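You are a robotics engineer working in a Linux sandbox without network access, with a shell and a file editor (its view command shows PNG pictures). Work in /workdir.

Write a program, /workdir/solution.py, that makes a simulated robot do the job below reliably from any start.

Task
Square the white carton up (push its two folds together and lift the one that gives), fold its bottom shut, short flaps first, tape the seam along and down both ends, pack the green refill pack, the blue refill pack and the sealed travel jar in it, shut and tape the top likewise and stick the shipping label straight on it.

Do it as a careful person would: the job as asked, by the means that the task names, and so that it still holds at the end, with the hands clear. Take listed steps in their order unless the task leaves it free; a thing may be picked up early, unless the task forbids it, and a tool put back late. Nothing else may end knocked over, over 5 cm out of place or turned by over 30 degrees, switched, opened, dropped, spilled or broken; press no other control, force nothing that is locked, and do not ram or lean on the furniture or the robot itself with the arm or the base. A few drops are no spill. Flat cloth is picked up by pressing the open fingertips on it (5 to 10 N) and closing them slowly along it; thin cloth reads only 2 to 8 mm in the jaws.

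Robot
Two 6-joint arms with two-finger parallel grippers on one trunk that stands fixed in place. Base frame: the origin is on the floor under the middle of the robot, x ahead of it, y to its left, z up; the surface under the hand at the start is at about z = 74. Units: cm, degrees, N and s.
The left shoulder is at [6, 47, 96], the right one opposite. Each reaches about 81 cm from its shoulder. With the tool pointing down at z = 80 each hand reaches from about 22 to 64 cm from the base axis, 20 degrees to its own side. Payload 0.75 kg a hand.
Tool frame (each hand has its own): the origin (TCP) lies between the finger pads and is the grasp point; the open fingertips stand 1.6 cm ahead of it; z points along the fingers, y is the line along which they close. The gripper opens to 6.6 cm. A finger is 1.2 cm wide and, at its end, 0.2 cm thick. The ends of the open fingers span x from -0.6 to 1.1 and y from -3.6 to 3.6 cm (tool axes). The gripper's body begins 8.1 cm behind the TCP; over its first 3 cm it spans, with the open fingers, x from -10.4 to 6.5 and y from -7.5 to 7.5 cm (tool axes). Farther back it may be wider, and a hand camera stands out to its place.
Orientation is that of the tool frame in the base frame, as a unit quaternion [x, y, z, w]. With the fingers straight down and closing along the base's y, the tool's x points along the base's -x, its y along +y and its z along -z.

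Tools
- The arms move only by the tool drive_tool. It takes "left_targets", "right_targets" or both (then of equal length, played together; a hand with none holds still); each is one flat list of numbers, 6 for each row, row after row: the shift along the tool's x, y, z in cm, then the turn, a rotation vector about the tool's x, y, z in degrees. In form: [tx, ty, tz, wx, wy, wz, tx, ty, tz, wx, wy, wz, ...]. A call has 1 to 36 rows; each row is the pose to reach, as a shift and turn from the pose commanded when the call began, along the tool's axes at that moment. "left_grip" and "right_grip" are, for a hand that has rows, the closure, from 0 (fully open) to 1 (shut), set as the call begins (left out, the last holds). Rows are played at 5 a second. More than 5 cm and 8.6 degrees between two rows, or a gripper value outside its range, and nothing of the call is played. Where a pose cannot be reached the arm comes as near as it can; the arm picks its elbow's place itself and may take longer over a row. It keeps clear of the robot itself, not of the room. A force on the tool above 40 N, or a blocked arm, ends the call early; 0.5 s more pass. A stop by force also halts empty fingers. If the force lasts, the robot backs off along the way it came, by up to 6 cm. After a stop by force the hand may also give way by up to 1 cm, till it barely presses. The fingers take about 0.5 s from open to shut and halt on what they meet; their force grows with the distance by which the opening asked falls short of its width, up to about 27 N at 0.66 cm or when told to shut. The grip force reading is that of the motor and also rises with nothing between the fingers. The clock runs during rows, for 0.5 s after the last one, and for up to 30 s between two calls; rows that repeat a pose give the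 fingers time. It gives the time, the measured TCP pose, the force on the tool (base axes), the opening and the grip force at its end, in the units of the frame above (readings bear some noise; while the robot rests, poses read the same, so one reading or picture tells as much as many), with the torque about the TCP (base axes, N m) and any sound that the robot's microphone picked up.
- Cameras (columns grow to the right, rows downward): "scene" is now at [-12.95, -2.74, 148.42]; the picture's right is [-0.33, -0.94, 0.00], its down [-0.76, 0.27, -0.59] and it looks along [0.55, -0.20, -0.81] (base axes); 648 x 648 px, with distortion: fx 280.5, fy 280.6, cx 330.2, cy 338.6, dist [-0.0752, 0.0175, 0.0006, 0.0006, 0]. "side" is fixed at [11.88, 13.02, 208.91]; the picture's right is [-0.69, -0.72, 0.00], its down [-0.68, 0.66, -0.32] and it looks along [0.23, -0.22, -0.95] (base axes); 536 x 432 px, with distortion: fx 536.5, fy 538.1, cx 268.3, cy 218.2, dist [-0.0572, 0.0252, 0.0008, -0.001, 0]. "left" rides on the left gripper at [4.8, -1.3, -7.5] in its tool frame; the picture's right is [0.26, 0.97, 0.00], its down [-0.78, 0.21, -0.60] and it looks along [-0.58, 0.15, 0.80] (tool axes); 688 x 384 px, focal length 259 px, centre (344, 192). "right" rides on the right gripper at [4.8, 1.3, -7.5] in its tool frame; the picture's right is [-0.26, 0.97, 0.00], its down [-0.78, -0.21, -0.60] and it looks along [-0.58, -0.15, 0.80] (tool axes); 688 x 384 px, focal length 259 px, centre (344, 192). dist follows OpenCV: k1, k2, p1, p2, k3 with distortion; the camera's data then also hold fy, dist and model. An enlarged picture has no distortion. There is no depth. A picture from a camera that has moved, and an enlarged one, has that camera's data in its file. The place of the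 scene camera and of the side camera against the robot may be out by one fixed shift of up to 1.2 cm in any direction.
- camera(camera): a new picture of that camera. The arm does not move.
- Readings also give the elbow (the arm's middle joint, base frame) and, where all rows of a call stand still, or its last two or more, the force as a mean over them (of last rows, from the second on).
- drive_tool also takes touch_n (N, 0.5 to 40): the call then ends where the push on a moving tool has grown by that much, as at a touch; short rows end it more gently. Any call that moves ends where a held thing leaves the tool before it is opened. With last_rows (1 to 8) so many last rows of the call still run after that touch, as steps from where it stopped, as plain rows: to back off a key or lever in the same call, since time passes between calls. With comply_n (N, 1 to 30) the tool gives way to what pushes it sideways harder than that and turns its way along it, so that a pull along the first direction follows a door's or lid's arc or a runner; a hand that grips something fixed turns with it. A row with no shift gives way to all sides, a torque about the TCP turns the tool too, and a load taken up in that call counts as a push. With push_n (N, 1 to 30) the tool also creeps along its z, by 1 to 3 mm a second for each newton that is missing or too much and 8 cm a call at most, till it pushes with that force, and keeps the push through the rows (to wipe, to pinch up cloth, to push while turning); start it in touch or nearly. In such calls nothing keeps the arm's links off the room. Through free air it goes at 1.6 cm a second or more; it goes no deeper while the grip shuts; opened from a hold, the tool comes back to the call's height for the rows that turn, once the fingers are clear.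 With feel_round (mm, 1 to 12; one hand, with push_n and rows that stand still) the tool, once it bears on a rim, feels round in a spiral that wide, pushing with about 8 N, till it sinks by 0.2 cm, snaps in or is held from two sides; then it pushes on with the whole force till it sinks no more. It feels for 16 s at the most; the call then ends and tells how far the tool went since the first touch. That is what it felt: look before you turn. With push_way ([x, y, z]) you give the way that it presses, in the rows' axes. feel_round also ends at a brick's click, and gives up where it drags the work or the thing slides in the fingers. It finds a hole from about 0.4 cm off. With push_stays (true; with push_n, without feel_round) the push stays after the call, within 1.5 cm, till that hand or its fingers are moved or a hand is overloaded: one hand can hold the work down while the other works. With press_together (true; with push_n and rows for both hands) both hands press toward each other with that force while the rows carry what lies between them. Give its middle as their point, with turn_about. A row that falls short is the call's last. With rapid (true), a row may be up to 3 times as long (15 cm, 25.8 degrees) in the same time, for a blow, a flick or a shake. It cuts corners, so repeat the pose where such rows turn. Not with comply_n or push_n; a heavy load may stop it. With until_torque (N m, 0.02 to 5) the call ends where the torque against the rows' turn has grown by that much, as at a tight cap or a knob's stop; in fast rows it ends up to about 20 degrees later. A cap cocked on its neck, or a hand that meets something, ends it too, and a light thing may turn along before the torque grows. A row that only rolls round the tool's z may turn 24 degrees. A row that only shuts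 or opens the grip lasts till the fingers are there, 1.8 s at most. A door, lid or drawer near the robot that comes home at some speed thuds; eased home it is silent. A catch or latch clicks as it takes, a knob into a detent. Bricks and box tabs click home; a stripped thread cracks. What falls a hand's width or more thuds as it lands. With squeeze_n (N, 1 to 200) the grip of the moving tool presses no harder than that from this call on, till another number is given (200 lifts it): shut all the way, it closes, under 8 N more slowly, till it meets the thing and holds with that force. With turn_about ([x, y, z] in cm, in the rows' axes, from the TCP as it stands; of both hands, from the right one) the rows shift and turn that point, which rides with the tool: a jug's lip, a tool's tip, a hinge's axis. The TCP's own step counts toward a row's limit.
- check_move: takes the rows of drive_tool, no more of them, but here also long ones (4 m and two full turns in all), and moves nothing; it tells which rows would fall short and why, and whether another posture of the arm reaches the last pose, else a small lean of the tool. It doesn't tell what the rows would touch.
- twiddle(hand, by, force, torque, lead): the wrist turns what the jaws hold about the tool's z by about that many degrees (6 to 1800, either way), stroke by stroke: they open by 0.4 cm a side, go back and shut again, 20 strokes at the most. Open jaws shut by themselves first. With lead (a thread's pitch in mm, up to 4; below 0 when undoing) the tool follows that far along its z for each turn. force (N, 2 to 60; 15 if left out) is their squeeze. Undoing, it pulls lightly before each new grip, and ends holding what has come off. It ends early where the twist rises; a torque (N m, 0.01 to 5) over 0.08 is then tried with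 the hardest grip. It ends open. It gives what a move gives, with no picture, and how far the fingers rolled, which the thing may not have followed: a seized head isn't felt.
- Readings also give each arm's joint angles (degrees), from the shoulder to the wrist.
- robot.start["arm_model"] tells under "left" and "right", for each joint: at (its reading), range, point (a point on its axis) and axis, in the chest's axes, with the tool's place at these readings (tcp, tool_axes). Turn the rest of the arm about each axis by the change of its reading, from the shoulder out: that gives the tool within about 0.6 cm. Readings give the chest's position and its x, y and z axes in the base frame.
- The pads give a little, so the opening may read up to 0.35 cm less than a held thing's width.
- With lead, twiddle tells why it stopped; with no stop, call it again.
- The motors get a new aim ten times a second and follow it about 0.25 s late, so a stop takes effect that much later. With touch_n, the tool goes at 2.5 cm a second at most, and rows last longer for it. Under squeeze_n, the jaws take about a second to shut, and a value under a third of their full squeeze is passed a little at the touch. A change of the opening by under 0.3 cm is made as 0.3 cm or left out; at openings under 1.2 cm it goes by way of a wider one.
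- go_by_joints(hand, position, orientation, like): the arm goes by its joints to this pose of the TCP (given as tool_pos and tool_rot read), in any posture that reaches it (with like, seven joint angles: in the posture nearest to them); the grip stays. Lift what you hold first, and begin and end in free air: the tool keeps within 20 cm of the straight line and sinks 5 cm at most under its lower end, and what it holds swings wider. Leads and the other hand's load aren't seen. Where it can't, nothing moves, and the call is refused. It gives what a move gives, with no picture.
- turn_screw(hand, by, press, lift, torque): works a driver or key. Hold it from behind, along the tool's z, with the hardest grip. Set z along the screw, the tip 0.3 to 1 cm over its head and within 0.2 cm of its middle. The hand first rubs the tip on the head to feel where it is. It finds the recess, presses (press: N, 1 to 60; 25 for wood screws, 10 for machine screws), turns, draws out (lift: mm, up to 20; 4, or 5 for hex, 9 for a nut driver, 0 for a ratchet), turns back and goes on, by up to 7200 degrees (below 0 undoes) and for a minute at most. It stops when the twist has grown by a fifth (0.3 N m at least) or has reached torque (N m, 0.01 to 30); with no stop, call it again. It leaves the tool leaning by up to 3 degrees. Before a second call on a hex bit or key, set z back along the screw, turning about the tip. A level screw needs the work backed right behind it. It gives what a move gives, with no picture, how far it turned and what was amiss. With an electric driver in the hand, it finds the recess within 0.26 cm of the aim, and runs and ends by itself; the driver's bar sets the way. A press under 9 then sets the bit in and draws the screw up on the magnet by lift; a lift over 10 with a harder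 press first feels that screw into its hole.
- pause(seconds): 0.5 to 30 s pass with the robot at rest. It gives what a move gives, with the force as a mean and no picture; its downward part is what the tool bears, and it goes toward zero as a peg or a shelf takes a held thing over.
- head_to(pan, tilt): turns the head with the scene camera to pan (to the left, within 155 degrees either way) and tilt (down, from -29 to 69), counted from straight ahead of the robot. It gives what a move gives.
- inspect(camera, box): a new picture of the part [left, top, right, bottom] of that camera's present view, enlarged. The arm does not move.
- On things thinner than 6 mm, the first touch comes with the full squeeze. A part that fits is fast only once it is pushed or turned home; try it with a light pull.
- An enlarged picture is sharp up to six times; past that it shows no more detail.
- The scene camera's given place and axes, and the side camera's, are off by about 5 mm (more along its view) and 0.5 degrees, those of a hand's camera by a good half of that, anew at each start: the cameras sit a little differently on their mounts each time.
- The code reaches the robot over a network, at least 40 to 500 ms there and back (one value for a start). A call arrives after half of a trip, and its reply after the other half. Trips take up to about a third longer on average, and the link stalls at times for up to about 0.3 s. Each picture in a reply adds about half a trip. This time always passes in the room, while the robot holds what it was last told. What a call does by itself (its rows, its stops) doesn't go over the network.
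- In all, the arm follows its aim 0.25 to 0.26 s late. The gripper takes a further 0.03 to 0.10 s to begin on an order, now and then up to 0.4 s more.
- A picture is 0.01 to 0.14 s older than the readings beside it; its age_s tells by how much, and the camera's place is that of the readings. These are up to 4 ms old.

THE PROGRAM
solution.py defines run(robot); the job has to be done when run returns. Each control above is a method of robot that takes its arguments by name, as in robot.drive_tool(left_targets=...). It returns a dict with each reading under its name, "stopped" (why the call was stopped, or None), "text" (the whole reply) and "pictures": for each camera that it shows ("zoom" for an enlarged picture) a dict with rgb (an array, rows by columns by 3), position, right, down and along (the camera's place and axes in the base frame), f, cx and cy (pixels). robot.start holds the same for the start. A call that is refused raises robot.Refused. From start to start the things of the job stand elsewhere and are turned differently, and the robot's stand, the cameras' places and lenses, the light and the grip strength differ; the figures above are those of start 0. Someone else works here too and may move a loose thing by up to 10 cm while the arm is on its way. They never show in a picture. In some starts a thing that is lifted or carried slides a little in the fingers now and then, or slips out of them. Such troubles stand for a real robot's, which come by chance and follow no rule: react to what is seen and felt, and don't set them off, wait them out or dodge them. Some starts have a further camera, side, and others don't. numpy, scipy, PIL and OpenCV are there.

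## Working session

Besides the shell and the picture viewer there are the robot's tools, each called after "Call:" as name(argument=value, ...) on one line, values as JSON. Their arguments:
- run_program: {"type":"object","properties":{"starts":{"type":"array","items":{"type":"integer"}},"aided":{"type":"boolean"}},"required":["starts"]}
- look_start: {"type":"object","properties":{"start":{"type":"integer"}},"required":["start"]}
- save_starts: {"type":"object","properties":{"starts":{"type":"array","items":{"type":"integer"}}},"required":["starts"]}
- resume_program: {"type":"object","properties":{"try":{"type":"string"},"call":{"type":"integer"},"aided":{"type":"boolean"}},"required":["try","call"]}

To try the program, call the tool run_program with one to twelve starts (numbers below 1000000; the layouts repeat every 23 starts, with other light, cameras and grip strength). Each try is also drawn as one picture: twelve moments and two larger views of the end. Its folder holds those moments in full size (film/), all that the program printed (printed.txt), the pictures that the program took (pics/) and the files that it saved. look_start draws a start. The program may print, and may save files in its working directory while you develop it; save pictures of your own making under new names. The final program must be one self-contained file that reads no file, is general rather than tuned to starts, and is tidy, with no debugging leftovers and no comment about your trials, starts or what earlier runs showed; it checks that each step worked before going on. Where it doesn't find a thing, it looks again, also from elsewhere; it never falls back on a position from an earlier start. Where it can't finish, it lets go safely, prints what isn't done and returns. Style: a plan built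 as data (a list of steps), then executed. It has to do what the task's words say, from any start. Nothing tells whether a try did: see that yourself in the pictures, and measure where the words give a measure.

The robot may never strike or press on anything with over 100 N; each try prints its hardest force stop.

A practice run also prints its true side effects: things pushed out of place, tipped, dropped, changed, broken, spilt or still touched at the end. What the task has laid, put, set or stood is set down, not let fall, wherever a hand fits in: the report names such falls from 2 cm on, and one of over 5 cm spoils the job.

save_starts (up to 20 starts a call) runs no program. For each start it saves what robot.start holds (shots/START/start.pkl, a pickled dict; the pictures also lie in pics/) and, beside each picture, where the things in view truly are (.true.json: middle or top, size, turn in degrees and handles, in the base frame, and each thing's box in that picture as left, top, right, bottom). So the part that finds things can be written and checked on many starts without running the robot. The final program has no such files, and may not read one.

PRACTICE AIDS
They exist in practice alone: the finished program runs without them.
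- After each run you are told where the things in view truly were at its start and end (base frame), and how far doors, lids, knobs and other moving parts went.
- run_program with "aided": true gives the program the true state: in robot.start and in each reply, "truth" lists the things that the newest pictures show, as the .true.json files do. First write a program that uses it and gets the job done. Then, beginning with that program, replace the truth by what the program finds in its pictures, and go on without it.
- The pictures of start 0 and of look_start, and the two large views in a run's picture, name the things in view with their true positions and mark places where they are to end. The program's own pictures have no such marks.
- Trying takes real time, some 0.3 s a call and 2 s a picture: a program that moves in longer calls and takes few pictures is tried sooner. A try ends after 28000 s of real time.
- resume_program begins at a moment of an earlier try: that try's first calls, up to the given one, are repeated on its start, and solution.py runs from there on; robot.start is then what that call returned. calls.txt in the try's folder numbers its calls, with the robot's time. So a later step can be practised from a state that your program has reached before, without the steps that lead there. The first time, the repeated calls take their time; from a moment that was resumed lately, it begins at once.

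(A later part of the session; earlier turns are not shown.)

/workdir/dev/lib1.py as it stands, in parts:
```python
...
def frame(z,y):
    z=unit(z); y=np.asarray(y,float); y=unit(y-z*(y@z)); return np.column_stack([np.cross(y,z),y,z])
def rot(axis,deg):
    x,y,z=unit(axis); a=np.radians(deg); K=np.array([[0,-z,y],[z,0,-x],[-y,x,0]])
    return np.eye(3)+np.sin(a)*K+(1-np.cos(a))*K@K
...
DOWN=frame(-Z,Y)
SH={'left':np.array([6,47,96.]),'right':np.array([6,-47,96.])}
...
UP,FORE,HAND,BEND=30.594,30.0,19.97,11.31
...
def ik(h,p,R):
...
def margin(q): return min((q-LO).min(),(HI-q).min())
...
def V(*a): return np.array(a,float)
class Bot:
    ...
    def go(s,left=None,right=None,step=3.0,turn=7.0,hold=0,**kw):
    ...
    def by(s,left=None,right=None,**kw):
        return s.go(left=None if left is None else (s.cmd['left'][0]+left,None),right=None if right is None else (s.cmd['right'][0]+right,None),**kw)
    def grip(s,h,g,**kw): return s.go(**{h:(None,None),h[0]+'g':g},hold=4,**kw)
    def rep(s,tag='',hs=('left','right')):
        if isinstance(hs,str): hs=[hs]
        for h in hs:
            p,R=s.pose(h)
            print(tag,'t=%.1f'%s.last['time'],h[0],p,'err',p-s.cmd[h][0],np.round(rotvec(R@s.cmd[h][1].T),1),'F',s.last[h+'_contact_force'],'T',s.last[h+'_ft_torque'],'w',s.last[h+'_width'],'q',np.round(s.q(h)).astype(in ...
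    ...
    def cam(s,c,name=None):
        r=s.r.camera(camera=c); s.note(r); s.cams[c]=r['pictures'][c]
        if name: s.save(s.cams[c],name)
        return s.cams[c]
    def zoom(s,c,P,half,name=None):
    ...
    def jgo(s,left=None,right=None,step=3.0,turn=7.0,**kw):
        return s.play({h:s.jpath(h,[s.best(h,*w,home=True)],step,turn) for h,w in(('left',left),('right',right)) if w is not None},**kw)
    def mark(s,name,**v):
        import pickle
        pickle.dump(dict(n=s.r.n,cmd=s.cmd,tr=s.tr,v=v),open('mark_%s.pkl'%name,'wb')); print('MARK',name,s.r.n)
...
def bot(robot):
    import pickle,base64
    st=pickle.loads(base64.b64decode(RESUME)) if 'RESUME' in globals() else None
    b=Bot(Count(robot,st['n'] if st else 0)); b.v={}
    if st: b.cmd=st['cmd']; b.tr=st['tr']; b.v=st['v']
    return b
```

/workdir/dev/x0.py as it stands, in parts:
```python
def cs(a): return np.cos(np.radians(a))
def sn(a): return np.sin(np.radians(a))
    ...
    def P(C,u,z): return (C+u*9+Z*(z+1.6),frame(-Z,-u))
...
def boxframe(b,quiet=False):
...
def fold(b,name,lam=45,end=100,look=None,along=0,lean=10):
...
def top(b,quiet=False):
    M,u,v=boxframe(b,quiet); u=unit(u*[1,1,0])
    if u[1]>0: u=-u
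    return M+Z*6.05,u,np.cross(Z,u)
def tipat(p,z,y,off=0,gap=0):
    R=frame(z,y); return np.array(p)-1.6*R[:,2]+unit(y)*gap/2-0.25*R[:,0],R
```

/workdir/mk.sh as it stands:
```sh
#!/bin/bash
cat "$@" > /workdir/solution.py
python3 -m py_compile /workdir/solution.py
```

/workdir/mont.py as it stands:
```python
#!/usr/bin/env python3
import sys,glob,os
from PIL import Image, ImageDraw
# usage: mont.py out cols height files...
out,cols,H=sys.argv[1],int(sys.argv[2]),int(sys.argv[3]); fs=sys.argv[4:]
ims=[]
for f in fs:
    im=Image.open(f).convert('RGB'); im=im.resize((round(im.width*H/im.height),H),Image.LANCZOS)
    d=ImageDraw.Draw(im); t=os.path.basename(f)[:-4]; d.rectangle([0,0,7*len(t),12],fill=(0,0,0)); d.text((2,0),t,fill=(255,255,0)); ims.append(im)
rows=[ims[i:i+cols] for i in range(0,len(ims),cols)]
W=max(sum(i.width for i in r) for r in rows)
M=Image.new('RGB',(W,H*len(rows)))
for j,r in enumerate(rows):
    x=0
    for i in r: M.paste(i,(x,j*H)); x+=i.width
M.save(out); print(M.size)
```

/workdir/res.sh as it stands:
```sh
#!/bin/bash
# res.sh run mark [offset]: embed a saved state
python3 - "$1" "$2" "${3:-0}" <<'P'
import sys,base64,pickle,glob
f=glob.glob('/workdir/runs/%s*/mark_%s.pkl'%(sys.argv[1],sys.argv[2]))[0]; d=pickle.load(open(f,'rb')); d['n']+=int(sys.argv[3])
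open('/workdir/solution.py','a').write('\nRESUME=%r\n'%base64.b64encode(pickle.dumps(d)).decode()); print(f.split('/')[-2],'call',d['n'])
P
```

Call:
resume_program(try="041_start16", call=260, aided=true)

```text
start 16: the program crashed; ended at 293 s after 20 calls; force stops 1, the hardest at 50 N; side effects: order box back is still touched; order box left bottom is still touched; order box right bottom is still touched; order box back bottom is still touched; picture: runs/042_start16/film.png
truly, at the start (base frame, cm): white carton middle [40.5, -11.3, 74.2], turned -81.0 degrees; refill pack middle [32.1, 13.5, 76.0], turned -77.0 degrees; white carton inside top [35.1, -12.2, 81.8], turned -81.0 degrees; refill pack middle [44.0, 13.0, 76.0], turned -51.0 degrees; sealed travel jar middle [36.9, 30.3, 79.1], turned 163.0 degrees; shipping label middle [58.4, 15.1, 81.5], turned -108.0 degrees; white carton left bottom flap middle [30.6, -9.3, 74.8], turned to 0.0 degrees (shut 90.0, open 0.0); white carton front bottom flap middle [30.7, -12.8, 74.2], turned to 0.0 degrees (shut 90.0, open 0.0); white carton left wall middle [40.0, -7.8, 74.8], turned to 2.0 degrees (shut 90.0, open 0.0); white carton back bottom flap middle [33.0, -27.6, 75.1], turned to 0.0 degrees (shut 90.0, open 0.0); white carton back wall middle [42.8, -26.1, 75.1], turned to 178.0 degrees (shut 90.0, open 0.0); white carton left top flap middle [49.3, -6.4, 74.8], turned to 0.0 degrees (shut 90.0, open 0.0); white carton front top flap middle [50.3, -9.8, 74.2], turned to 0.0 degrees (shut 90.0, open 0.0); white carton back top flap middle [52.6, -24.6, 75.1], turned to 0.0 degrees (shut 90.0, open 0.0)
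truly, at the end (base frame, cm): white carton middle [26.4, -21.4, 87.6], turned -86.0 degrees; refill pack middle [46.2, 30.3, 76.0], turned -90.0 degrees; white carton inside top [34.1, -20.9, 93.1], turned -86.0 degrees; refill pack middle [54.0, 30.2, 76.0], turned -90.0 degrees; sealed travel jar middle [38.9, 35.2, 79.1], turned 164.0 degrees; shipping label middle [58.4, 15.1, 81.5], turned -108.0 degrees; white carton left bottom flap middle [33.6, -13.4, 92.4], turned to 103.7 degrees (shut 90.0, open 0.0); white carton back bottom flap middle [40.6, -20.5, 97.3], turned to 18.8 degrees (shut 90.0, open 0.0); white carton right bottom flap middle [34.6, -28.3, 92.9], turned to 96.7 degrees (shut 90.0, open 0.0); white carton left wall middle [33.4, -9.7, 87.6], turned to 89.8 degrees (shut 90.0, open 0.0); white carton back wall middle [41.8, -20.4, 87.6], turned to 90.2 degrees (shut 90.0, open 0.0); white carton front bottom flap middle [26.5, -21.4, 97.5], turned to 0.2 degrees (shut 90.0, open 0.0); white carton right wall middle [34.9, -32.0, 87.6], turned to 89.8 degrees (shut 90.0, open 0.0); white carton left top flap middle [33.4, -9.7, 78.2], turned to 0.0 degrees (shut 90.0, open 0.0); white carton back top flap middle [41.8, -20.4, 77.8], turned to 0.4 degrees (shut 90.0, open 0.0); white carton front top flap middle [26.6, -21.4, 77.8], turned to 2.1 degrees (shut 90.0, open 0.0)
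truly, parts that move: white carton left bottom flap turns from 90 (shut) to 0 (open) degrees: 0 at the start, -2.6 to 103.7 on the way, 103.7 at the end; white carton front bottom flap turns from 90 (shut) to 0 (open) degrees: 0 at the start, -7.6 to 0.2 on the way, 0.2 at the end; white carton left wall turns from 90 (shut) to 0 (open) degrees: 2 at the start, 2 to 92.6 on the way, 89.8 at the end; white carton back bottom flap turns from 90 (shut) to 0 (open) degrees: 0 at the start, -1.5 to 18.8 on the way, 18.8 at the end; white carton back wall turns from 90 (shut) to 0 (open) degrees: 178 at the start, 87.4 to 178 on the way, 90.2 at the end; white carton left top flap turns from 90 (shut) to 0 (open) degrees: 0 at the start, 0 to 0 on the way, 0 at the end; white carton front top flap turns from 90 (shut) to 0 (open) degrees: 0 at the start, -3.8 to 4.2 on the way, 2.1 at the end; white carton back top flap turns from 90 (shut) to 0 (open) degrees: 0 at the start, -1.4 to 5.7 on the way, 0.4 at the end
    box [ 34.8 -21.   87.6] u [ 0.07 -1.   -0.  ] yaw -86 v [-0. -0. -1.] {'bbf': -1, 'btf': 0, 'bw': 93, 'fbf': -1, 'ftf': 0, 'lbf': 51, 'ltf': 0, 'lw': 87, 'rbf': 72, 'rw': 87}
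1 -1.0 43.40535211315455
-1 1.0 45.18702809317796
28.20019454703889 [[-0.05  1.    0.04]
 [ 0.76  0.07 -0.64]
 [-0.64 -0.   -0.77]]
    box [ 34.8  -21.05  87.6 ] u [ 0.07 -1.   -0.  ] yaw -86 v [-0. -0. -1.] {'bbf': -1, 'btf': 0, 'bw': 92, 'fbf': 0, 'lbf': 95, 'ltf': 0, 'lw': 88, 'rbf': 95, 'rtf': 0, 'rw': 88}
down t=285.6 l [ 32.35 -13.58  94.59] err [ 0.08 -0.06  0.55] [-0.6  0.5  0.6] F [4.3, -5.3, 13.6] T [0.24, 0.5, -0.38] w 0.0 q [ 62  42  57  22  45 -34]
down t=285.6 r [ 42.49 -27.13  94.86] err [-0.07  0.14  0.61] [ 0.3 -0.4 -0. ] F [1.2, 1.9, 5.4] T [-0.04, 0.36, -0.03] w 4.0 q [ 28  13  94   0  72 114]
    box [ 35.3 -21.1  87.6] u [ 0.1 -1.  -0. ] yaw -84 v [-0. -0. -1.] {'bbf': 4, 'btf': 1, 'bw': 93, 'fbf': 0, 'lbf': 102, 'ltf': 0, 'lw': 87, 'rbf': 101, 'rtf': 0, 'rw': 87}
    box [ 34.1 -20.9  87.6] u [ 0.07 -1.    0.  ] yaw -86 v [-0. -0. -1.] {'bbf': 19, 'btf': 0, 'bw': 90, 'fbf': 0, 'ftf': 2, 'lbf': 104, 'ltf': 0, 'lw': 90, 'rbf': 97, 'rw': 90}
30 t=291.7 l [ 32.03 -13.58  93.94] err [-0.24 -0.06 -0.1 ] [ 0.1  0.2 -0.2] F [0.1, -0.6, 6.2] T [0.09, 0.04, 0.0] w 0.0 q [ 62  42  58  22  45 -34]
30 t=291.7 r [ 41.85 -27.37  94.35] err [-0.07 -0.05 -0.19] [ 0.2  0.5 -1. ] F [5.5, 4.3, 0.0] T [0.02, 0.26, -0.15] w 2.07 q [ 36   0 118 -25  39 140]
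Traceback (most recent call last):
  File "solution.py", line 320, in run
    b.go(right=F(50,2,6.6,-1,s),step=0.8,turn=4,hold=1); look('l50'); b.rep('50'); b.mark('l50',O=O,u=u,s=s)
    ~~~~^^^^^^^^^^^^^^^^^^^^^^^^^^^^^^^^^^^^^^^^^^^^^^^
  File "solution.py", line 99, in go
    return s.play(paths,**kw)
           ~~~~~~^^^^^^^^^^^^
  File "solution.py", line 70, in play
    if margin(q)<0: raise RuntimeError(('limit',h,i,q))
                    ^^^^^^^^^^^^^^^^^^^^^^^^^^^^^^^^^^^
RuntimeError: ('limit', 'right', 4, array([  41.72,   -3.59,  130.83,  -65.99,   29.15, -179.07]))
```

```bash
cd /workdir; cat > tmp/s1.py <<'E'
exec(open('dev/lib1.py').read()); exec(open('dev/gun0.py').read()); exec(open('dev/x0.py').read())
def score(h,path):
    best=(-99,0)
    for q in ik(h,*path[0]):
        m=margin(q); s5=abs(q[4]); rr=99
        for p,R in path:
            c=ik(h,p,R)
            if not c: return (-99,0)
            k=min(c,key=lambda k:np.abs(k-q).sum())
            if np.abs(k-q).max()>60: m=-50
            q=k; m=min(m,margin(q)); s5=min(s5,abs(q[4]))
            wv=p-R[:,2]*HAND-SH[h]; rr=min(rr,(60.6-np.linalg.norm(wv))*5,(np.hypot(*wv[:2])-8)*3)
        best=max(best,(min(m,rr,s5*1.5),0))
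    return best
import itertools,sys
for ga,gt in((0,0),(3,0),(3,30)):
  OO=V(0,-3.8,23.15-ga)
  for zt in(93.7,86.3):
    print('grip',ga,gt,'z',zt)
    for yaw in(-90,-105,-120,-135,-150,-165,-180):
        u=rot(Z,yaw)@X; w=np.cross(Z,u); row=[]
        for x in(34,39):
          for y in(-5,-10,-15,-20,-25):
            Oq=V(x,y,zt); P=[]
            K=[(-12.2,-6.5,10),(-12.2,0,20),(-11,1.4,35),(-8,1.4,50),(-2,1.4,55),(4,1.4,55),(11,1.4,55),(12.2,0,55),(12.2,-6,55),(12.2,-6,35)]
            for a,d,l in K:
                R=rot(Z,yaw+90)@rot(X,l)@DOWN; p=Oq+u*a+Z*d-R@OO
                P.append((p,R@rot(Y,gt)))
            sr=score('right',P)[0]
            sl=max(score('left',[tipat(Oq+u*0+w*c+Z*d,rot(Z,-e)@w*cs(40)-Z*sn(40),rot(Z,-e)@-u) for c,d in((-9,6),(-3,5),(3,0),(-4,0))])[0] for e in(0,15,30))
            row.append('%3d/%3d'%(sr,sl))
          row.append('|')
        print(yaw,' '.join(row).replace('-99','  .'))
E
python3 tmp/s1.py; python3 -c "
exec(open('dev/lib1.py').read()); print(rot(X,55)@DOWN, DOWN@rot(Y,30))"
```

```text
grip 0 0 z 93.7
-90   ./ 41   ./ 32   3/ 14  15/  .   9/  . |   ./ 38   ./ 28   ./  6   6/  .  11/  . |
-105   ./ 40   ./ 36   ./ 23  14/  0  11/  . |   ./ 37   ./ 31   ./ 13   0/  .  14/  . |
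-120   ./ 39   ./ 34   ./ 25   6/  3   5/  . |   ./ 35   ./ 30   ./ 14   ./  .  10/  . |
-135   ./ 33   ./ 34   ./ 23 -50/  1 -50/  . |   ./ 32   ./ 29   ./ 13   ./  . -50/  . |
-150   ./ 39   ./ 31   ./ 23 -50/  0 -50/  . |   ./ 34   ./ 29   ./ 12   ./  . -50/  . |
-165   ./ 39   ./ 31  -6/ 22  -4/  0 -14/  . |   ./ 36   ./ 29   ./ 10   ./  .  -8/  . |
-180   ./ 40   ./ 32  -2/ 16  -5/  .  -9/  . |   ./ 34   ./ 23   ./  3  -4/  .  -2/  . |
grip 0 0 z 86.3
-90   ./ 35   4/ 27  22/ 16  24/  .  19/  . |   ./ 31   ./ 23   9/ 11  25/  .  20/  . |
-105   ./ 33   ./ 29  17/ 20  26/  5  22/  . |   ./ 30   ./ 25   3/ 15  20/  .  27/  . |
-120   ./ 33   ./ 28 -50/ 19   8/  8  15/  . |   ./ 29   ./ 24   0/ 16  16/  .  27/  . |
-135   ./ 26   ./ 28 -50/ 18 -50/  6 -50/  . |   ./ 26   ./ 24   ./ 15 -50/  . -50/  . |
-150   ./ 32   ./ 25  -2/ 18 -50/  5 -50/  . |   ./ 27   ./ 23  -2/ 15 -50/  . -50/  . |
-165   ./ 33   0/ 25   0/ 19   0/  5  -3/  . |   ./ 29   ./ 24   0/ 13  -1/  .  -2/  . |
-180   ./ 33   2/ 26   1/ 17   0/  .   0/  . |   ./ 28   ./ 20   1/  8   0/  .   0/  . |
grip 3 0 z 93.7
-90   ./ 41   ./ 32   9/ 14  20/  .  14/  . |   ./ 38   ./ 28   ./  6  12/  .  16/  . |
-105   ./ 40   ./ 36   4/ 23  21/  0  16/  . |   ./ 37   ./ 31   ./ 13   7/  .  21/  . |
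-120   ./ 39   ./ 34   0/ 25   9/  3  11/  . |   ./ 35   ./ 30   ./ 14   3/  .  16/  . |
-135   ./ 33   ./ 34 -50/ 23 -50/  1 -50/  . |   ./ 32   ./ 29   ./ 13 -50/  . -50/  . |
-150   ./ 39   ./ 31  -2/ 23  -8/  0 -50/  . |   ./ 34   ./ 29   ./ 12 -50/  . -50/  . |
-165   ./ 39   ./ 31   0/ 22  -1/  0  -8/  . |   ./ 36   ./ 29   ./ 10  -1/  .  -2/  . |
-180   ./ 40   ./ 32   1/ 16   0/  .  -4/  . |   ./ 34   ./ 23   ./  3   0/  .   0/  . |
grip 3 0 z 86.3
-90   ./ 35   8/ 27  27/ 16  29/  .  24/  . |   ./ 31   ./ 23  13/ 11  31/  .  25/  . |
-105   ./ 33   3/ 29  22/ 20  32/  5  27/  . |   ./ 30   ./ 25   8/ 15  24/  .  32/  . |
-120   ./ 33 -50/ 28 -50/ 19   9/  8  15/  . |   ./ 29   ./ 24   4/ 16  20/  .  28/  . |
-135   ./ 26 -50/ 28 -50/ 18 -50/  6 -50/  . |   ./ 26   ./ 24 -14/ 15 -50/  . -50/  . |
-150   ./ 32  -1/ 25  -2/ 18 -50/  5 -50/  . |   ./ 27   ./ 23  -2/ 15 -50/  . -50/  . |
-165   ./ 33   0/ 25   0/ 19   0/  5  -1/  . |   ./ 29   ./ 24   0/ 13  -1/  .  -2/  . |
-180   ./ 33   2/ 26   1/ 17   1/  .   0/  . |   ./ 28   ./ 20   1/  8   0/  .   0/  . |
grip 3 30 z 93.7
-90   ./ 41   ./ 32   ./ 14  -1/  .  -6/  . |   ./ 38   ./ 28   ./  6   ./  .  -7/  . |
-105   ./ 40   ./ 36   ./ 23   4/  0   0/  . |   ./ 37   ./ 31   ./ 13   ./  .   ./  . |
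-120   ./ 39   ./ 34   ./ 25   8/  3   2/  . |   ./ 35   ./ 30   ./ 14   ./  .   2/  . |
-135   ./ 33   ./ 34  -1/ 23   0/  1  -3/  . |   ./ 32   ./ 29   ./ 13   ./  .   8/  . |
-150   ./ 39 -50/ 31 -50/ 23 -50/  0 -50/  . |   ./ 34   ./ 29   ./ 12 -13/  .  -2/  . |
-165 -50/ 39 -50/ 31 -50/ 22 -50/  0 -50/  . |   ./ 36   ./ 29 -50/ 10 -50/  . -50/  . |
-180 -50/ 40 -50/ 32 -50/ 16 -50/  . -50/  . | -50/ 34 -50/ 23 -50/  3 -50/  . -50/  . |
grip 3 30 z 86.3
-90   ./ 35   ./ 27   2/ 16   9/  .   4/  . |   ./ 31   ./ 23   ./ 11   1/  .   2/  . |
-105   ./ 33   ./ 29   5/ 20  16/  5  12/  . |   ./ 30   ./ 25   ./ 15   2/  .  12/  . |
-120   ./ 33   ./ 28  11/ 19  19/  8  15/  . |   ./ 29   ./ 24   ./ 16   6/  .  18/  . |
-135   ./ 26  -4/ 28  -1/ 18   8/  6  10/  . |   ./ 26   ./ 24   1/ 15  13/  .  20/  . |
-150 -50/ 32 -50/ 25 -50/ 18 -50/  5 -50/  . |   ./ 27   ./ 23 -11/ 15 -13/  .  -1/  . |
-165 -50/ 33 -50/ 25 -50/ 19 -50/  5 -50/  . | -50/ 29 -50/ 24 -50/ 13 -50/  . -50/  . |
-180 -50/ 33 -50/ 26 -50/ 17 -50/  . -50/  . | -50/ 28 -50/ 20 -50/  8 -50/  . -50/  . |
[[-1.    0.    0.  ]
 [ 0.    0.57  0.82]
 [ 0.    0.82 -0.57]] [[-0.87  0.   -0.5 ]
 [ 0.    1.    0.  ]
 [ 0.5   0.   -0.87]]
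```

```bash
cd /workdir; cat >> dev/x0.py <<'E'
def shift(b,xy,yaw):
    O,u,w=top(b,True); u1=rot(Z,yaw)@X; w1=np.cross(Z,u1); O1=V(*xy,O[2])
    P=lambda O,w,d:(O+w*7.33+Z*d,frame(-Z,-w))
    b.jgo(right=P(O,w,12),rg=0.2); b.go(right=P(O,w,5.5),step=2); b.grip('right',1,squeeze_n=200)
    b.go(right=P(O1,w1,5.8),step=1,turn=3,hold=2); b.grip('right',0.2); b.go(right=P(O1,w1,12)); return top(b)
E
cat > dev/e25.py <<'E'
def run(robot):
    b=bot(robot); b.cam('scene')
    O,u,w=shift(b,(33,-16.5),-100)
    def look(n): b.zoom('scene',O,20,n); return boxframe(b)
    B=lambda a,c,d:O+u*a+w*c+Z*d
    zl=u*sn(45)-Z*cs(45)
    L=lambda a,c,d:tipat(B(a,c,d),zl,w)
    def F(lam,g,c=6.8,d=-1.2,s=-1,a=6.8):
        z=w*sn(lam)-Z*cs(lam); y=w*cs(lam)+Z*sn(lam)
        R=frame(z,y*s); return B(a,c,d)+y*g/2-1.6*z,R
    def G(al,lam,g,r=5,a=6.8):
        z=w*sn(lam)-Z*cs(lam); y=w*cs(lam)+Z*sn(lam)
        return B(a,7.33-r*sn(al),r*cs(al))-y*g/2-1.6*z,frame(z,-y)
    b.jgo(left=L(-7.5,-2,10),right=F(0,4,5.3,10),lg=1,rg=0.4)
    b.go(left=L(-6.8,-2,-1),right=F(0,4,5.3,-1),step=1,hold=1); boxframe(b)
    b.go(right=[F(10,2,6.6,-1),F(30,2,6.6,-1),F(45,2,6.6,-1)],step=0.8,turn=4,rg=0.7,hold=1); look('l45'); b.rep('45')
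    b.go(right=G(40,45,2),step=1); boxframe(b)
    b.go(right=[G(55,35,4),G(70,25,4),G(85,10,4),G(95,0,4)],step=0.8,turn=4,rg=0.4); look('far'); b.rep('far')
    b.go(left=[L(-8,-2,1),L(-16,-2,6)],step=2); boxframe(b); b.mark('far',O=O,u=u)
E
./mk.sh dev/lib1.py dev/gun0.py dev/x0.py dev/e25.py; ./res.sh 041 short
```

```text
041_start16 call 260
```

Call:
resume_program(try="041_start16", call=260, aided=true)

```text
start 16: the program ran to its end; ended at 309 s after 36 calls; force stops 0; side effects: order box back is still touched; order box back bottom is still touched; order box right bottom is still touched; picture: runs/043_start16/film.png
truly, at the start (base frame, cm): white carton middle [40.5, -11.3, 74.2], turned -81.0 degrees; refill pack middle [32.1, 13.5, 76.0], turned -77.0 degrees; white carton inside top [35.1, -12.2, 81.8], turned -81.0 degrees; refill pack middle [44.0, 13.0, 76.0], turned -51.0 degrees; sealed travel jar middle [36.9, 30.3, 79.1], turned 163.0 degrees; shipping label middle [58.4, 15.1, 81.5], turned -108.0 degrees; white carton left bottom flap middle [30.6, -9.3, 74.8], turned to 0.0 degrees (shut 90.0, open 0.0); white carton front bottom flap middle [30.7, -12.8, 74.2], turned to 0.0 degrees (shut 90.0, open 0.0); white carton left wall middle [40.0, -7.8, 74.8], turned to 2.0 degrees (shut 90.0, open 0.0); white carton back bottom flap middle [33.0, -27.6, 75.1], turned to 0.0 degrees (shut 90.0, open 0.0); white carton back wall middle [42.8, -26.1, 75.1], turned to 178.0 degrees (shut 90.0, open 0.0); white carton left top flap middle [49.3, -6.4, 74.8], turned to 0.0 degrees (shut 90.0, open 0.0); white carton front top flap middle [50.3, -9.8, 74.2], turned to 0.0 degrees (shut 90.0, open 0.0); white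 carton back top flap middle [52.6, -24.6, 75.1], turned to 0.0 degrees (shut 90.0, open 0.0)
truly, at the end (base frame, cm): white carton middle [21.9, -13.7, 87.2], turned -102.0 degrees; refill pack middle [46.2, 30.3, 76.0], turned -90.0 degrees; white carton inside top [29.2, -15.4, 92.9], turned -102.0 degrees; refill pack middle [54.0, 30.2, 76.0], turned -90.0 degrees; sealed travel jar middle [38.9, 35.2, 79.1], turned 164.0 degrees; shipping label middle [58.4, 15.1, 81.5], turned -108.0 degrees; white carton right bottom flap middle [27.6, -22.7, 93.1], turned to 89.7 degrees (shut 90.0, open 0.0); white carton back bottom flap middle [35.6, -17.1, 97.4], turned to 13.4 degrees (shut 90.0, open 0.0); white carton left bottom flap middle [30.7, -8.2, 94.2], turned to 73.9 degrees (shut 90.0, open 0.0); white carton right wall middle [27.0, -26.5, 87.4], turned to 88.9 degrees (shut 90.0, open 0.0); white carton back wall middle [36.8, -17.3, 87.7], turned to 91.1 degrees (shut 90.0, open 0.0); white carton left wall middle [31.8, -4.6, 87.5], turned to 88.9 degrees (shut 90.0, open 0.0); white carton front bottom flap middle [21.5, -13.7, 97.0], turned to -0.9 degrees (shut 90.0, open 0.0); white carton right top flap middle [27.3, -26.5, 77.9], turned to 0.1 degrees (shut 90.0, open 0.0); white carton back top flap middle [37.3, -17.4, 77.8], turned to -1.8 degrees (shut 90.0, open 0.0); white carton left top flap middle [32.1, -4.8, 78.0], turned to 2.7 degrees (shut 90.0, open 0.0)
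truly, parts that move: white carton left bottom flap turns from 90 (shut) to 0 (open) degrees: 0 at the start, 0 to 119.6 on the way, 73.9 at the end; white carton front bottom flap turns from 90 (shut) to 0 (open) degrees: 0 at the start, -0.9 to 0 on the way, -0.9 at the end; white carton left wall turns from 90 (shut) to 0 (open) degrees: 2 at the start, 2 to 89.5 on the way, 88.9 at the end; white carton back bottom flap turns from 90 (shut) to 0 (open) degrees: 0 at the start, -1.4 to 31.7 on the way, 13.4 at the end; white carton back wall turns from 90 (shut) to 0 (open) degrees: 178 at the start, 90.5 to 178 on the way, 91.1 at the end; white carton left top flap turns from 90 (shut) to 0 (open) degrees: 0 at the start, 0 to 2.7 on the way, 2.7 at the end; white carton front top flap turns from 90 (shut) to 0 (open) degrees: 0 at the start, -0.4 to 0.7 on the way, 0.7 at the end; white carton back top flap turns from 90 (shut) to 0 (open) degrees: 0 at the start, -1.8 to 0.5 on the way, -1.8 at the end
    box [ 33.1  -17.35  87.6 ] u [-0.11 -0.99 -0.  ] yaw -96 v [-0. -0. -1.] {'bbf': 1, 'btf': 0, 'bw': 92, 'fbf': -1, 'lbf': 51, 'ltf': 0, 'lw': 88, 'rbf': 72, 'rtf': 0, 'rw': 88}
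    box [ 33.1  -17.35  87.6 ] u [-0.11 -0.99  0.  ] yaw -96 v [-0. -0. -1.] {'bbf': 1, 'btf': 0, 'bw': 92, 'fbf': -1, 'ftf': 0, 'lbf': 103, 'ltf': 0, 'lw': 88, 'rbf': 96, 'rw': 88}
    box [ 32.05 -16.5   87.9 ] u [-0.03 -1.   -0.  ] yaw -92 v [ 0.04 -0.   -1.  ] {'bbf': 32, 'btf': 0, 'bw': 92, 'fbf': -1, 'lbf': 106, 'ltf': 0, 'lw': 88, 'rbf': 102, 'rtf': 0, 'rw': 88}
45 t=297.9 l [31.68 -9.44 93.9 ] err [-0.29 -0.02 -0.06] [ 0.1  0.2 -0.2] F [0.2, -2.2, 5.5] T [0.1, 0.09, -0.09] w 0.0 q [ 57  35  73  42  42 -63]
45 t=297.9 r [ 38.65 -24.91  94.39] err [ 0.16 -0.12 -0.1 ] [ 0.3  0.5 -1.1] F [5.9, 5.7, 1.8] T [0.16, 0.51, -0.21] w 2.1 q [ 52   0 126 -58  45   9]
    box [ 29.8  -16.35  89.  ] u [-0.1  -0.99  0.02] yaw -96 v [ 0.18 -0.03 -0.98] {'bbf': 21, 'btf': 0, 'bw': 91, 'fbf': -1, 'ftf': 1, 'lbf': 120, 'ltf': 0, 'lw': 89, 'rbf': 88, 'rw': 89}
    box [ 29.35 -15.7   87.4 ] u [-0.21 -0.98 -0.01] yaw -102 v [ 0.04 -0.   -1.  ] {'bbf': 14, 'btf': -1, 'bw': 90, 'fbf': -1, 'lbf': 105, 'ltf': 1, 'lw': 90, 'rbf': 90, 'rtf': 0, 'rw': 90}
far t=304.7 l [31.65 -9.38 93.59] err [-0.32  0.04 -0.37] [ 0.3  0.4 -0.1] F [-0.4, -0.6, 5.2] T [0.01, 0.05, -0.03] w 0.0 q [ 57  35  74  42  42 -63]
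far t=304.7 r [ 32.74 -24.28  95.2 ] err [ 0.04 -0.13  0.39] [ 0.4 -0.9 -0.1] F [-5.0, -4.5, 2.0] T [0.06, -0.42, 0.08] w 3.98 q [ 41   2 109   0  68 -43]
    box [ 29.35 -15.5   87.45] u [-0.22 -0.98 -0.01] yaw -103 v [ 0.03 -0.   -1.  ] {'bbf': 13, 'btf': -2, 'bw': 91, 'fbf': -1, 'lbf': 74, 'ltf': 3, 'lw': 89, 'rbf': 90, 'rtf': 0, 'rw': 89}
MARK far 296
```

```bash
cd /workdir; cat > dev/e26.py <<'E'
def run(robot):
    b=bot(robot); b.cam('scene')
    O,u,w=top(b); u1=rot(Z,-102)@X; w1=np.cross(Z,u1); O1=V(33,-16.5,O[2])
    Hb=np.array(b.T['back bottom flap']['pivot'])
    P=lambda H,w,d:(H+Z*d,frame(-Z,-w))
    b.jgo(right=P(Hb,w,12),left=(V(33,10,104),DOWN),rg=0.2); b.go(right=P(Hb,w,5.5),step=2); b.grip('right',1,squeeze_n=200)
    b.go(right=P(O1+w1*7.33,w1,5.8),step=1,turn=3,hold=2); b.by(right=-Z*0.8)
    O,u,w=top(b)
    def look(n): b.zoom('scene',O,20,n); return boxframe(b)
    B=lambda a,c,d:O+u*a+w*c+Z*d
    zl=u*cs(38)-Z*sn(38)
    def L(a,c,d): return B(a,c,d)-1.6*zl,frame(zl,w)
    arc=lambda al,r=4.5:(10.83-r*sn(al),-0.45+r*cs(al))
    b.jgo(left=L(-15,-7,6),lg=0.25)
    b.go(left=[L(-arc(al)[0],-7,arc(al)[1]) for al in(0,25,50,70,90)]+[L(-6.8,-7.3,-1.5)],step=1,hold=1); look('sweep'); b.rep('sweep')
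    b.grip('left',1,squeeze_n=200); look('clamp'); b.rep('clamp')
    b.grip('right',0.25); b.by(right=Z*6); O,u,w=top(b); b.mark('clamp')
    def F(lam,g,c=6.8,d=-1.2,s=-1,a=6.8):
        z=w*sn(lam)-Z*cs(lam); y=w*cs(lam)+Z*sn(lam)
        R=frame(z,y*s); return B(a,c,d)+y*g/2-1.6*z,R
    def G(al,lam,g,r=5,a=6.8):
        z=w*sn(lam)-Z*cs(lam); y=w*cs(lam)+Z*sn(lam)
        return B(a,7.33-r*sn(al),r*cs(al))-y*g/2-1.6*z,frame(z,-y)
    b.go(right=[F(0,5,4.8,10,a=14),F(0,5,4.8,5,a=14)])
    b.go(right=[F(0,5,4.8,arc(al)[1],a=arc(al)[0]) for al in(0,25,50,70,90)]+[F(0,5,4.8,-1.2)],step=1); look('rsweep')
    b.go(right=[F(10,2,6.2,-1),F(40,2,6.2,-1)],step=0.8,turn=4,rg=0.7,hold=1); look('l45'); b.rep('45')
    b.go(right=G(40,40,2),step=1); boxframe(b)
    b.go(right=[G(55,30,4),G(70,20,4),G(85,10,4)],step=0.8,turn=4,rg=0.4); look('far'); b.rep('far')
    b.go(right=G(40,0,4,r=9)); b.go(right=(B(3,4,8),None),rg=1); b.go(right=(B(3,4,1.6-1.0),None),step=1,hold=1); look('press'); b.rep('press')
    b.mark('far',O=O,u=u)
    b.grip('left',0.25); b.go(left=[L(-9,-7.3,1),L(-17,-7.3,6)],step=2); boxframe(b)
    zz=rot(Z,-25)@w*cs(38)-Z*sn(38)
    N=lambda c,d,a=-1:tipat(B(a,c,d),zz,rot(Z,-25)@-u)
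    b.go(left=[N(-14,6,-10),N(-10,5)],lg=1); boxframe(b)
    b.go(left=[N(-7.33+5*sn(al),5*cs(al)) for al in(0,25,50,70)]+[N(-1,1),N(1.5,0.3),N(1.5,-1.2)],step=1,hold=1); look('near'); b.rep('near')
    b.by(right=Z*10); look('held'); b.mark('held',O=O,u=u)
E
./mk.sh dev/lib1.py dev/gun0.py dev/x0.py dev/e26.py; ./res.sh 036 stand
```

```text
036_start16 call 185
```

Call:
resume_program(try="036_start16", call=185, aided=true)

```text
start 16: the program ran to its end; ended at 278 s after 74 calls; force stops 0; side effects: none; picture: runs/044_start16/film.png
truly, at the start (base frame, cm): white carton middle [40.5, -11.3, 74.2], turned -81.0 degrees; refill pack middle [32.1, 13.5, 76.0], turned -77.0 degrees; white carton inside top [35.1, -12.2, 81.8], turned -81.0 degrees; refill pack middle [44.0, 13.0, 76.0], turned -51.0 degrees; sealed travel jar middle [36.9, 30.3, 79.1], turned 163.0 degrees; shipping label middle [58.4, 15.1, 81.5], turned -108.0 degrees; white carton left bottom flap middle [30.6, -9.3, 74.8], turned to 0.0 degrees (shut 90.0, open 0.0); white carton front bottom flap middle [30.7, -12.8, 74.2], turned to 0.0 degrees (shut 90.0, open 0.0); white carton left wall middle [40.0, -7.8, 74.8], turned to 2.0 degrees (shut 90.0, open 0.0); white carton back bottom flap middle [33.0, -27.6, 75.1], turned to 0.0 degrees (shut 90.0, open 0.0); white carton back wall middle [42.8, -26.1, 75.1], turned to 178.0 degrees (shut 90.0, open 0.0); white carton left top flap middle [49.3, -6.4, 74.8], turned to 0.0 degrees (shut 90.0, open 0.0); white carton front top flap middle [50.3, -9.8, 74.2], turned to 0.0 degrees (shut 90.0, open 0.0); white carton back top flap middle [52.6, -24.6, 75.1], turned to 0.0 degrees (shut 90.0, open 0.0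)
truly, at the end (base frame, cm): white carton middle [35.3, -21.2, 87.6], turned -123.0 degrees; refill pack middle [46.2, 30.3, 76.0], turned -90.0 degrees; white carton inside top [41.7, -25.3, 93.1], turned -123.0 degrees; refill pack middle [54.0, 30.2, 76.0], turned -90.0 degrees; sealed travel jar middle [38.9, 35.2, 79.1], turned 164.0 degrees; shipping label middle [58.4, 15.1, 81.5], turned -108.0 degrees; white carton front bottom flap middle [34.5, -20.7, 97.4], turned to -13.8 degrees (shut 90.0, open 0.0); white carton right bottom flap middle [36.5, -33.6, 96.7], turned to 28.7 degrees (shut 90.0, open 0.0); white carton left bottom flap middle [47.5, -16.4, 97.1], turned to 1.0 degrees (shut 90.0, open 0.0); white carton back bottom flap middle [47.6, -30.3, 97.5], turned to 0.8 degrees (shut 90.0, open 0.0); white carton left wall middle [47.5, -16.3, 87.6], turned to 86.1 degrees (shut 90.0, open 0.0); white carton front top flap middle [35.3, -21.1, 77.8], turned to -0.2 degrees (shut 90.0, open 0.0); white carton right wall middle [35.4, -35.1, 87.6], turned to 86.1 degrees (shut 90.0, open 0.0); white carton back wall middle [47.6, -30.3, 87.6], turned to 93.9 degrees (shut 90.0, open 0.0); white carton left top flap middle [47.5, -16.4, 78.2], turned to 1.0 degrees (shut 90.0, open 0.0); white carton right top flap middle [35.4, -35.2, 78.2], turned to -1.0 degrees (shut 90.0, open 0.0)
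truly, parts that move: white carton left bottom flap turns from 90 (shut) to 0 (open) degrees: 0 at the start, 0 to 1.5 on the way, 1 at the end; white carton front bottom flap turns from 90 (shut) to 0 (open) degrees: 0 at the start, -31.2 to 0.5 on the way, -13.8 at the end; white carton left wall turns from 90 (shut) to 0 (open) degrees: 2 at the start, 2 to 115.9 on the way, 86.1 at the end; white carton back bottom flap turns from 90 (shut) to 0 (open) degrees: 0 at the start, -8.5 to 2.6 on the way, 0.8 at the end; white carton back wall turns from 90 (shut) to 0 (open) degrees: 178 at the start, 64.1 to 178 on the way, 93.9 at the end; white carton left top flap turns from 90 (shut) to 0 (open) degrees: 0 at the start, 0 to 1.6 on the way, 1 at the end; white carton front top flap turns from 90 (shut) to 0 (open) degrees: 0 at the start, -1.7 to 8.1 on the way, -0.2 at the end; white carton back top flap turns from 90 (shut) to 0 (open) degrees: 0 at the start, -1.3 to 1.3 on the way, 1.3 at the end
F [-0.6, 1.8, 2.5] T [0.02, 0.14, -0.16] w 0.0 q [ 58  27  94  64  35 -88]
45 t=248.0 r [ 40.02 -26.65  96.89] err [ 1.29 -0.05  2.37] [ 7.2 -2.8 -6.7] F [7.1, 4.1, 34.3] T [1.04, 3.34, -0.93] w 2.02 q [ 46  -5 124 -50  41   3]
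    box [ 31.15 -17.75  88.2 ] u [ 0.02 -1.    0.01] yaw -89 v [ 0.08 -0.01 -1.  ] {'bbf': 0, 'btf': -1, 'bw': 69, 'fbf': -21, 'lbf': 1, 'ltf': 0, 'lw': 111, 'rbf': 48, 'rtf': -1, 'rw': 111}
    box [ 30.8 -17.4  87.4] u [-0.1 -1.  -0. ] yaw -96 v [ 0.03 -0.   -1.  ] {'bbf': -8, 'btf': -1, 'bw': 64, 'fbf': -19, 'lbf': 1, 'ltf': 2, 'lw': 116, 'rbf': 40, 'rtf': -1, 'rw': 116}
far t=253.9 l [27.05 -6.26 92.16] err [-0.34  0.33 -1.13] [ 1.2  0.5 -0.3] F [-1.3, 4.0, 1.8] T [0.06, 0.05, -0.11] w 0.0 q [ 58  27  94  64  35 -88]
far t=253.9 r [ 33.65 -27.39  95.56] err [ 0.74 -1.25  0.25] [-1.4 -1.2  0.4] F [-4.2, -11.8, 10.8] T [-0.21, -0.41, 0.31] w 3.72 q [ 41  -5 117 -10  61 -41]
    box [ 32.3  -19.    87.45] u [ 0.01 -1.   -0.  ] yaw -89 v [ 0.02 -0.   -1.  ] {'bbf': -2, 'btf': 0, 'bw': 88, 'fbf': -14, 'lbf': 1, 'ltf': 1, 'lw': 92, 'rbf': 29, 'rtf': -1, 'rw': 92}
press t=259.7 l [27.16 -6.27 92.14] err [-0.23  0.32 -1.15] [ 1.2  0.5 -0.2] F [-1.0, 2.1, 0.8] T [0.1, 0.12, -0.22] w 0.0 q [ 58  27  94  64  35 -88]
press t=259.7 r [ 37.1  -22.77  94.08] err [ 0.   -0.11 -0.17] [-0.3  0.5 -0. ] F [2.8, 1.2, 4.6] T [-0.22, 0.16, -0.01] w 0.0 q [ 38  11  99   0  71 -48]
MARK far 240
    box [ 32.35 -19.3   87.55] u [ 0.02 -1.    0.  ] yaw -89 v [ 0.01 -0.   -1.  ] {'bbf': 1, 'btf': 0, 'bw': 91, 'fbf': -14, 'ftf': -2, 'lbf': 1, 'lw': 89, 'rbf': 29, 'rtf': -1, 'rw': 89}
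    box [ 32.35 -19.3   87.55] u [ 0.02 -1.    0.  ] yaw -89 v [ 0.01 -0.   -1.  ] {'bbf': 1, 'btf': 0, 'bw': 92, 'fbf': -14, 'ftf': -2, 'lbf': 1, 'lw': 88, 'rbf': 29, 'rtf': -1, 'rw': 88}
    box [ 40.35 -25.05  88.4 ] u [-0.54 -0.84 -0.  ] yaw -123 v [ 0.09 -0.06 -0.99] {'bbf': 1, 'btf': 1, 'bw': 94, 'fbf': -17, 'ftf': -1, 'lbf': 1, 'ltf': 1, 'lw': 86, 'rbf': 29, 'rtf': -1, 'rw': 86}
near t=273.9 l [ 33.7  -17.85  92.54] err [-0.26  0.08 -1.09] [1.  0.5 0.1] F [-0.3, -2.6, 4.0] T [0.17, 0.13, 0.22] w 0.0 q [ 76  60  30 -42  58  60]
near t=273.9 r [ 37.08 -22.81  93.95] err [-0.02 -0.15 -0.3 ] [-0.5  0.7 -0.2] F [0.3, -0.6, 3.0] T [0.01, 0.22, 0.04] w 0.0 q [ 38  11  99   0  70 -48]
    box [ 41.45 -25.75  87.6 ] u [-0.54 -0.84  0.  ] yaw -123 v [-0. -0. -1.] {'bbf': 1, 'bw': 94, 'fbf': -14, 'ftf': 0, 'lbf': 1, 'ltf': 1, 'lw': 86, 'rbf': 29, 'rtf': -1, 'rw': 86}
MARK held 259
```

```bash
cd /workdir; head -12 runs/044_start16/printed.txt | cut -c1-250; python3 mont.py tmp/m.png 3 450 runs/044_start16/v0[1-3]*.png
```

```text
    box [ 34.1 -12.2  87.6] u [ 0.16 -0.99 -0.  ] yaw -81 v [-0. -0. -1.] {'bbf': -1, 'btf': 0, 'bw': 99, 'fbf': 0, 'lbf': 0, 'ltf': 0, 'lw': 81, 'rbf': 0, 'rw': 81}
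    box [ 33.4  -15.65  87.75] u [-0.15 -0.99 -0.01] yaw -99 v [-0.    0.01 -1.  ] {'bbf': 3, 'btf': 0, 'bw': 100, 'fbf': 0, 'lbf': 0, 'ltf': 0, 'lw': 80, 'rbf': 0, 'rtf': 0, 'rw': 80}
    box [ 33.15 -19.25  87.7 ] u [-0.14 -0.99  0.  ] yaw -98 v [ 0.01 -0.   -1.  ] {'bbf': 2, 'btf': 0, 'bw': 75, 'fbf': 0, 'ftf': 0, 'lbf': 2, 'ltf': 0, 'lw': 105, 'rbf': 0, 'rw': 105}
sweep t=230.6 l [27.34 -6.46 92.92] err [-0.05  0.13 -0.37] [ 0.4  0.2 -0.2] F [0.8, -0.5, 3.9] T [0.12, 0.09, -0.27] w 4.98 q [ 58  27  93  64  35 -88]
sweep t=230.6 r [ 40.27 -18.27  97.45] err [ 0.1  -0.25 -1.2 ] [-1.2  1.4  0.3] F [7.1, 4.7, 0.8] T [-0.18, 0.16, 0.1] w 0.25 q [ 40  20  80   0  83 -38]
    box [ 33.1  -19.05  87.7 ] u [-0.14 -0.99  0.  ] yaw -98 v [ 0.01 -0.   -1.  ] {'bbf': 2, 'btf': 0, 'bw': 76, 'fbf': 0, 'ftf': 0, 'lbf': 2, 'ltf': 0, 'lw': 104, 'rbf': 0, 'rw': 104}
clamp t=233.6 l [27.32 -6.39 92.63] err [-0.07  0.2  -0.66] [ 0.7  0.4 -0.2] F [-2.4, 3.6, 1.6] T [-0.06, -0.12, 0.25] w 0.0 q [ 58  27  93  64  35 -88]
clamp t=233.6 r [ 40.25 -18.27  97.46] err [ 0.08 -0.25 -1.19] [-1.2  1.4  0.4] F [6.3, 5.2, 0.1] T [-0.12, 0.11, 0.09] w 0.25 q [ 40  20  80   0  83 -38]
    box [ 33.35 -19.35  87.6 ] u [-0.08 -1.   -0.  ] yaw -95 v [-0. -0. -1.] {'bbf': 1, 'btf': 0, 'bw': 86, 'fbf': 0, 'ftf': 0, 'lbf': 2, 'ltf': 0, 'lw': 94, 'rbf': 0, 'rw': 94}
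MARK clamp 213
    box [ 33.85 -16.7   87.6 ] u [ 0. -1.  0.] yaw -90 v [-0. -0. -1.] {'bbf': 1, 'bw': 69, 'fbf': -9, 'ftf': 0, 'lbf': 1, 'ltf': 0, 'lw': 111, 'rbf': 29, 'rtf': 0, 'rw': 111}
    box [ 33.05 -16.5   87.6 ] u [ 0.05 -1.    0.  ] yaw -87 v [-0. -0. -1.] {'bbf': 0, 'bw': 67, 'fbf': -31, 'ftf': 8, 'lbf': 1, 'ltf': 0, 'lw': 113, 'rbf': 57, 'rtf': -1, 'rw': 113}
(1350, 450)
```

View /workdir/tmp/m.png

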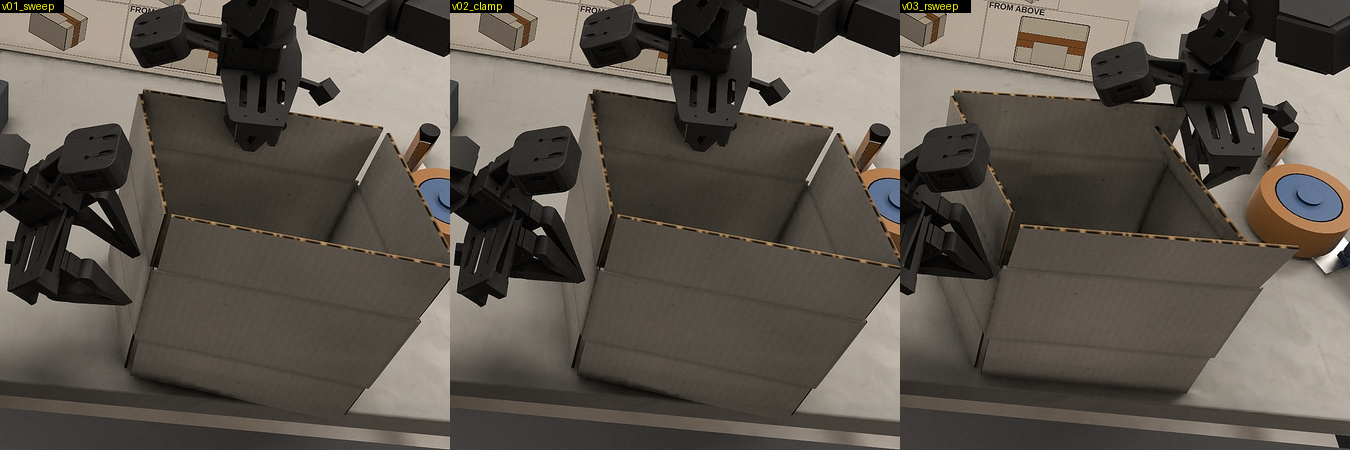

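```bash
cd /workdir; python3 - <<'E'
s=open('dev/e26.py').read()
s=s.replace("""hold=2); b.by(right=-Z*0.8)
    O,u,w=top(b)""","""hold=2); b.grip('right',0.2); b.by(right=Z*7)
    fold(b,'left bottom flap'); fold(b,'right bottom flap'); b.mark('short')
    O,u,w=top(b)""")
s=s.replace("""    b.go(left=[L(-arc(al)[0],-7,arc(al)[1]) for al in(0,25,50,70,90)]+[L(-6.8,-7.3,-1.5)],step=1,hold=1)""","""    b.go(left=[L(-7,-7,4.5),L(-6.8,-7,-1.5)],step=1,hold=1)""")
s=s.replace("    b.grip('right',0.25); b.by(right=Z*6); O,u","    O,u")
s=s.replace("""    b.go(right=[F(0,5,4.8,10,a=14),F(0,5,4.8,5,a=14)])
    b.go(right=[F(0,5,4.8,arc(al)[1],a=arc(al)[0]) for al in(0,25,50,70,90)]+[F(0,5,4.8,-1.2)],step=1)""","""    b.jgo(right=F(0,5,4.8,10),rg=0.25)
    b.go(right=F(0,5,4.8,-1.2),step=1)""")
s=s.replace("O1=V(33,-16.5,O[2])","O1=V(34,-15,O[2])")
open('dev/e27.py','w').write(s)
E
./mk.sh dev/lib1.py dev/gun0.py dev/x0.py dev/e27.py; ./res.sh 036 stand
```

```text
036_start16 call 185
```

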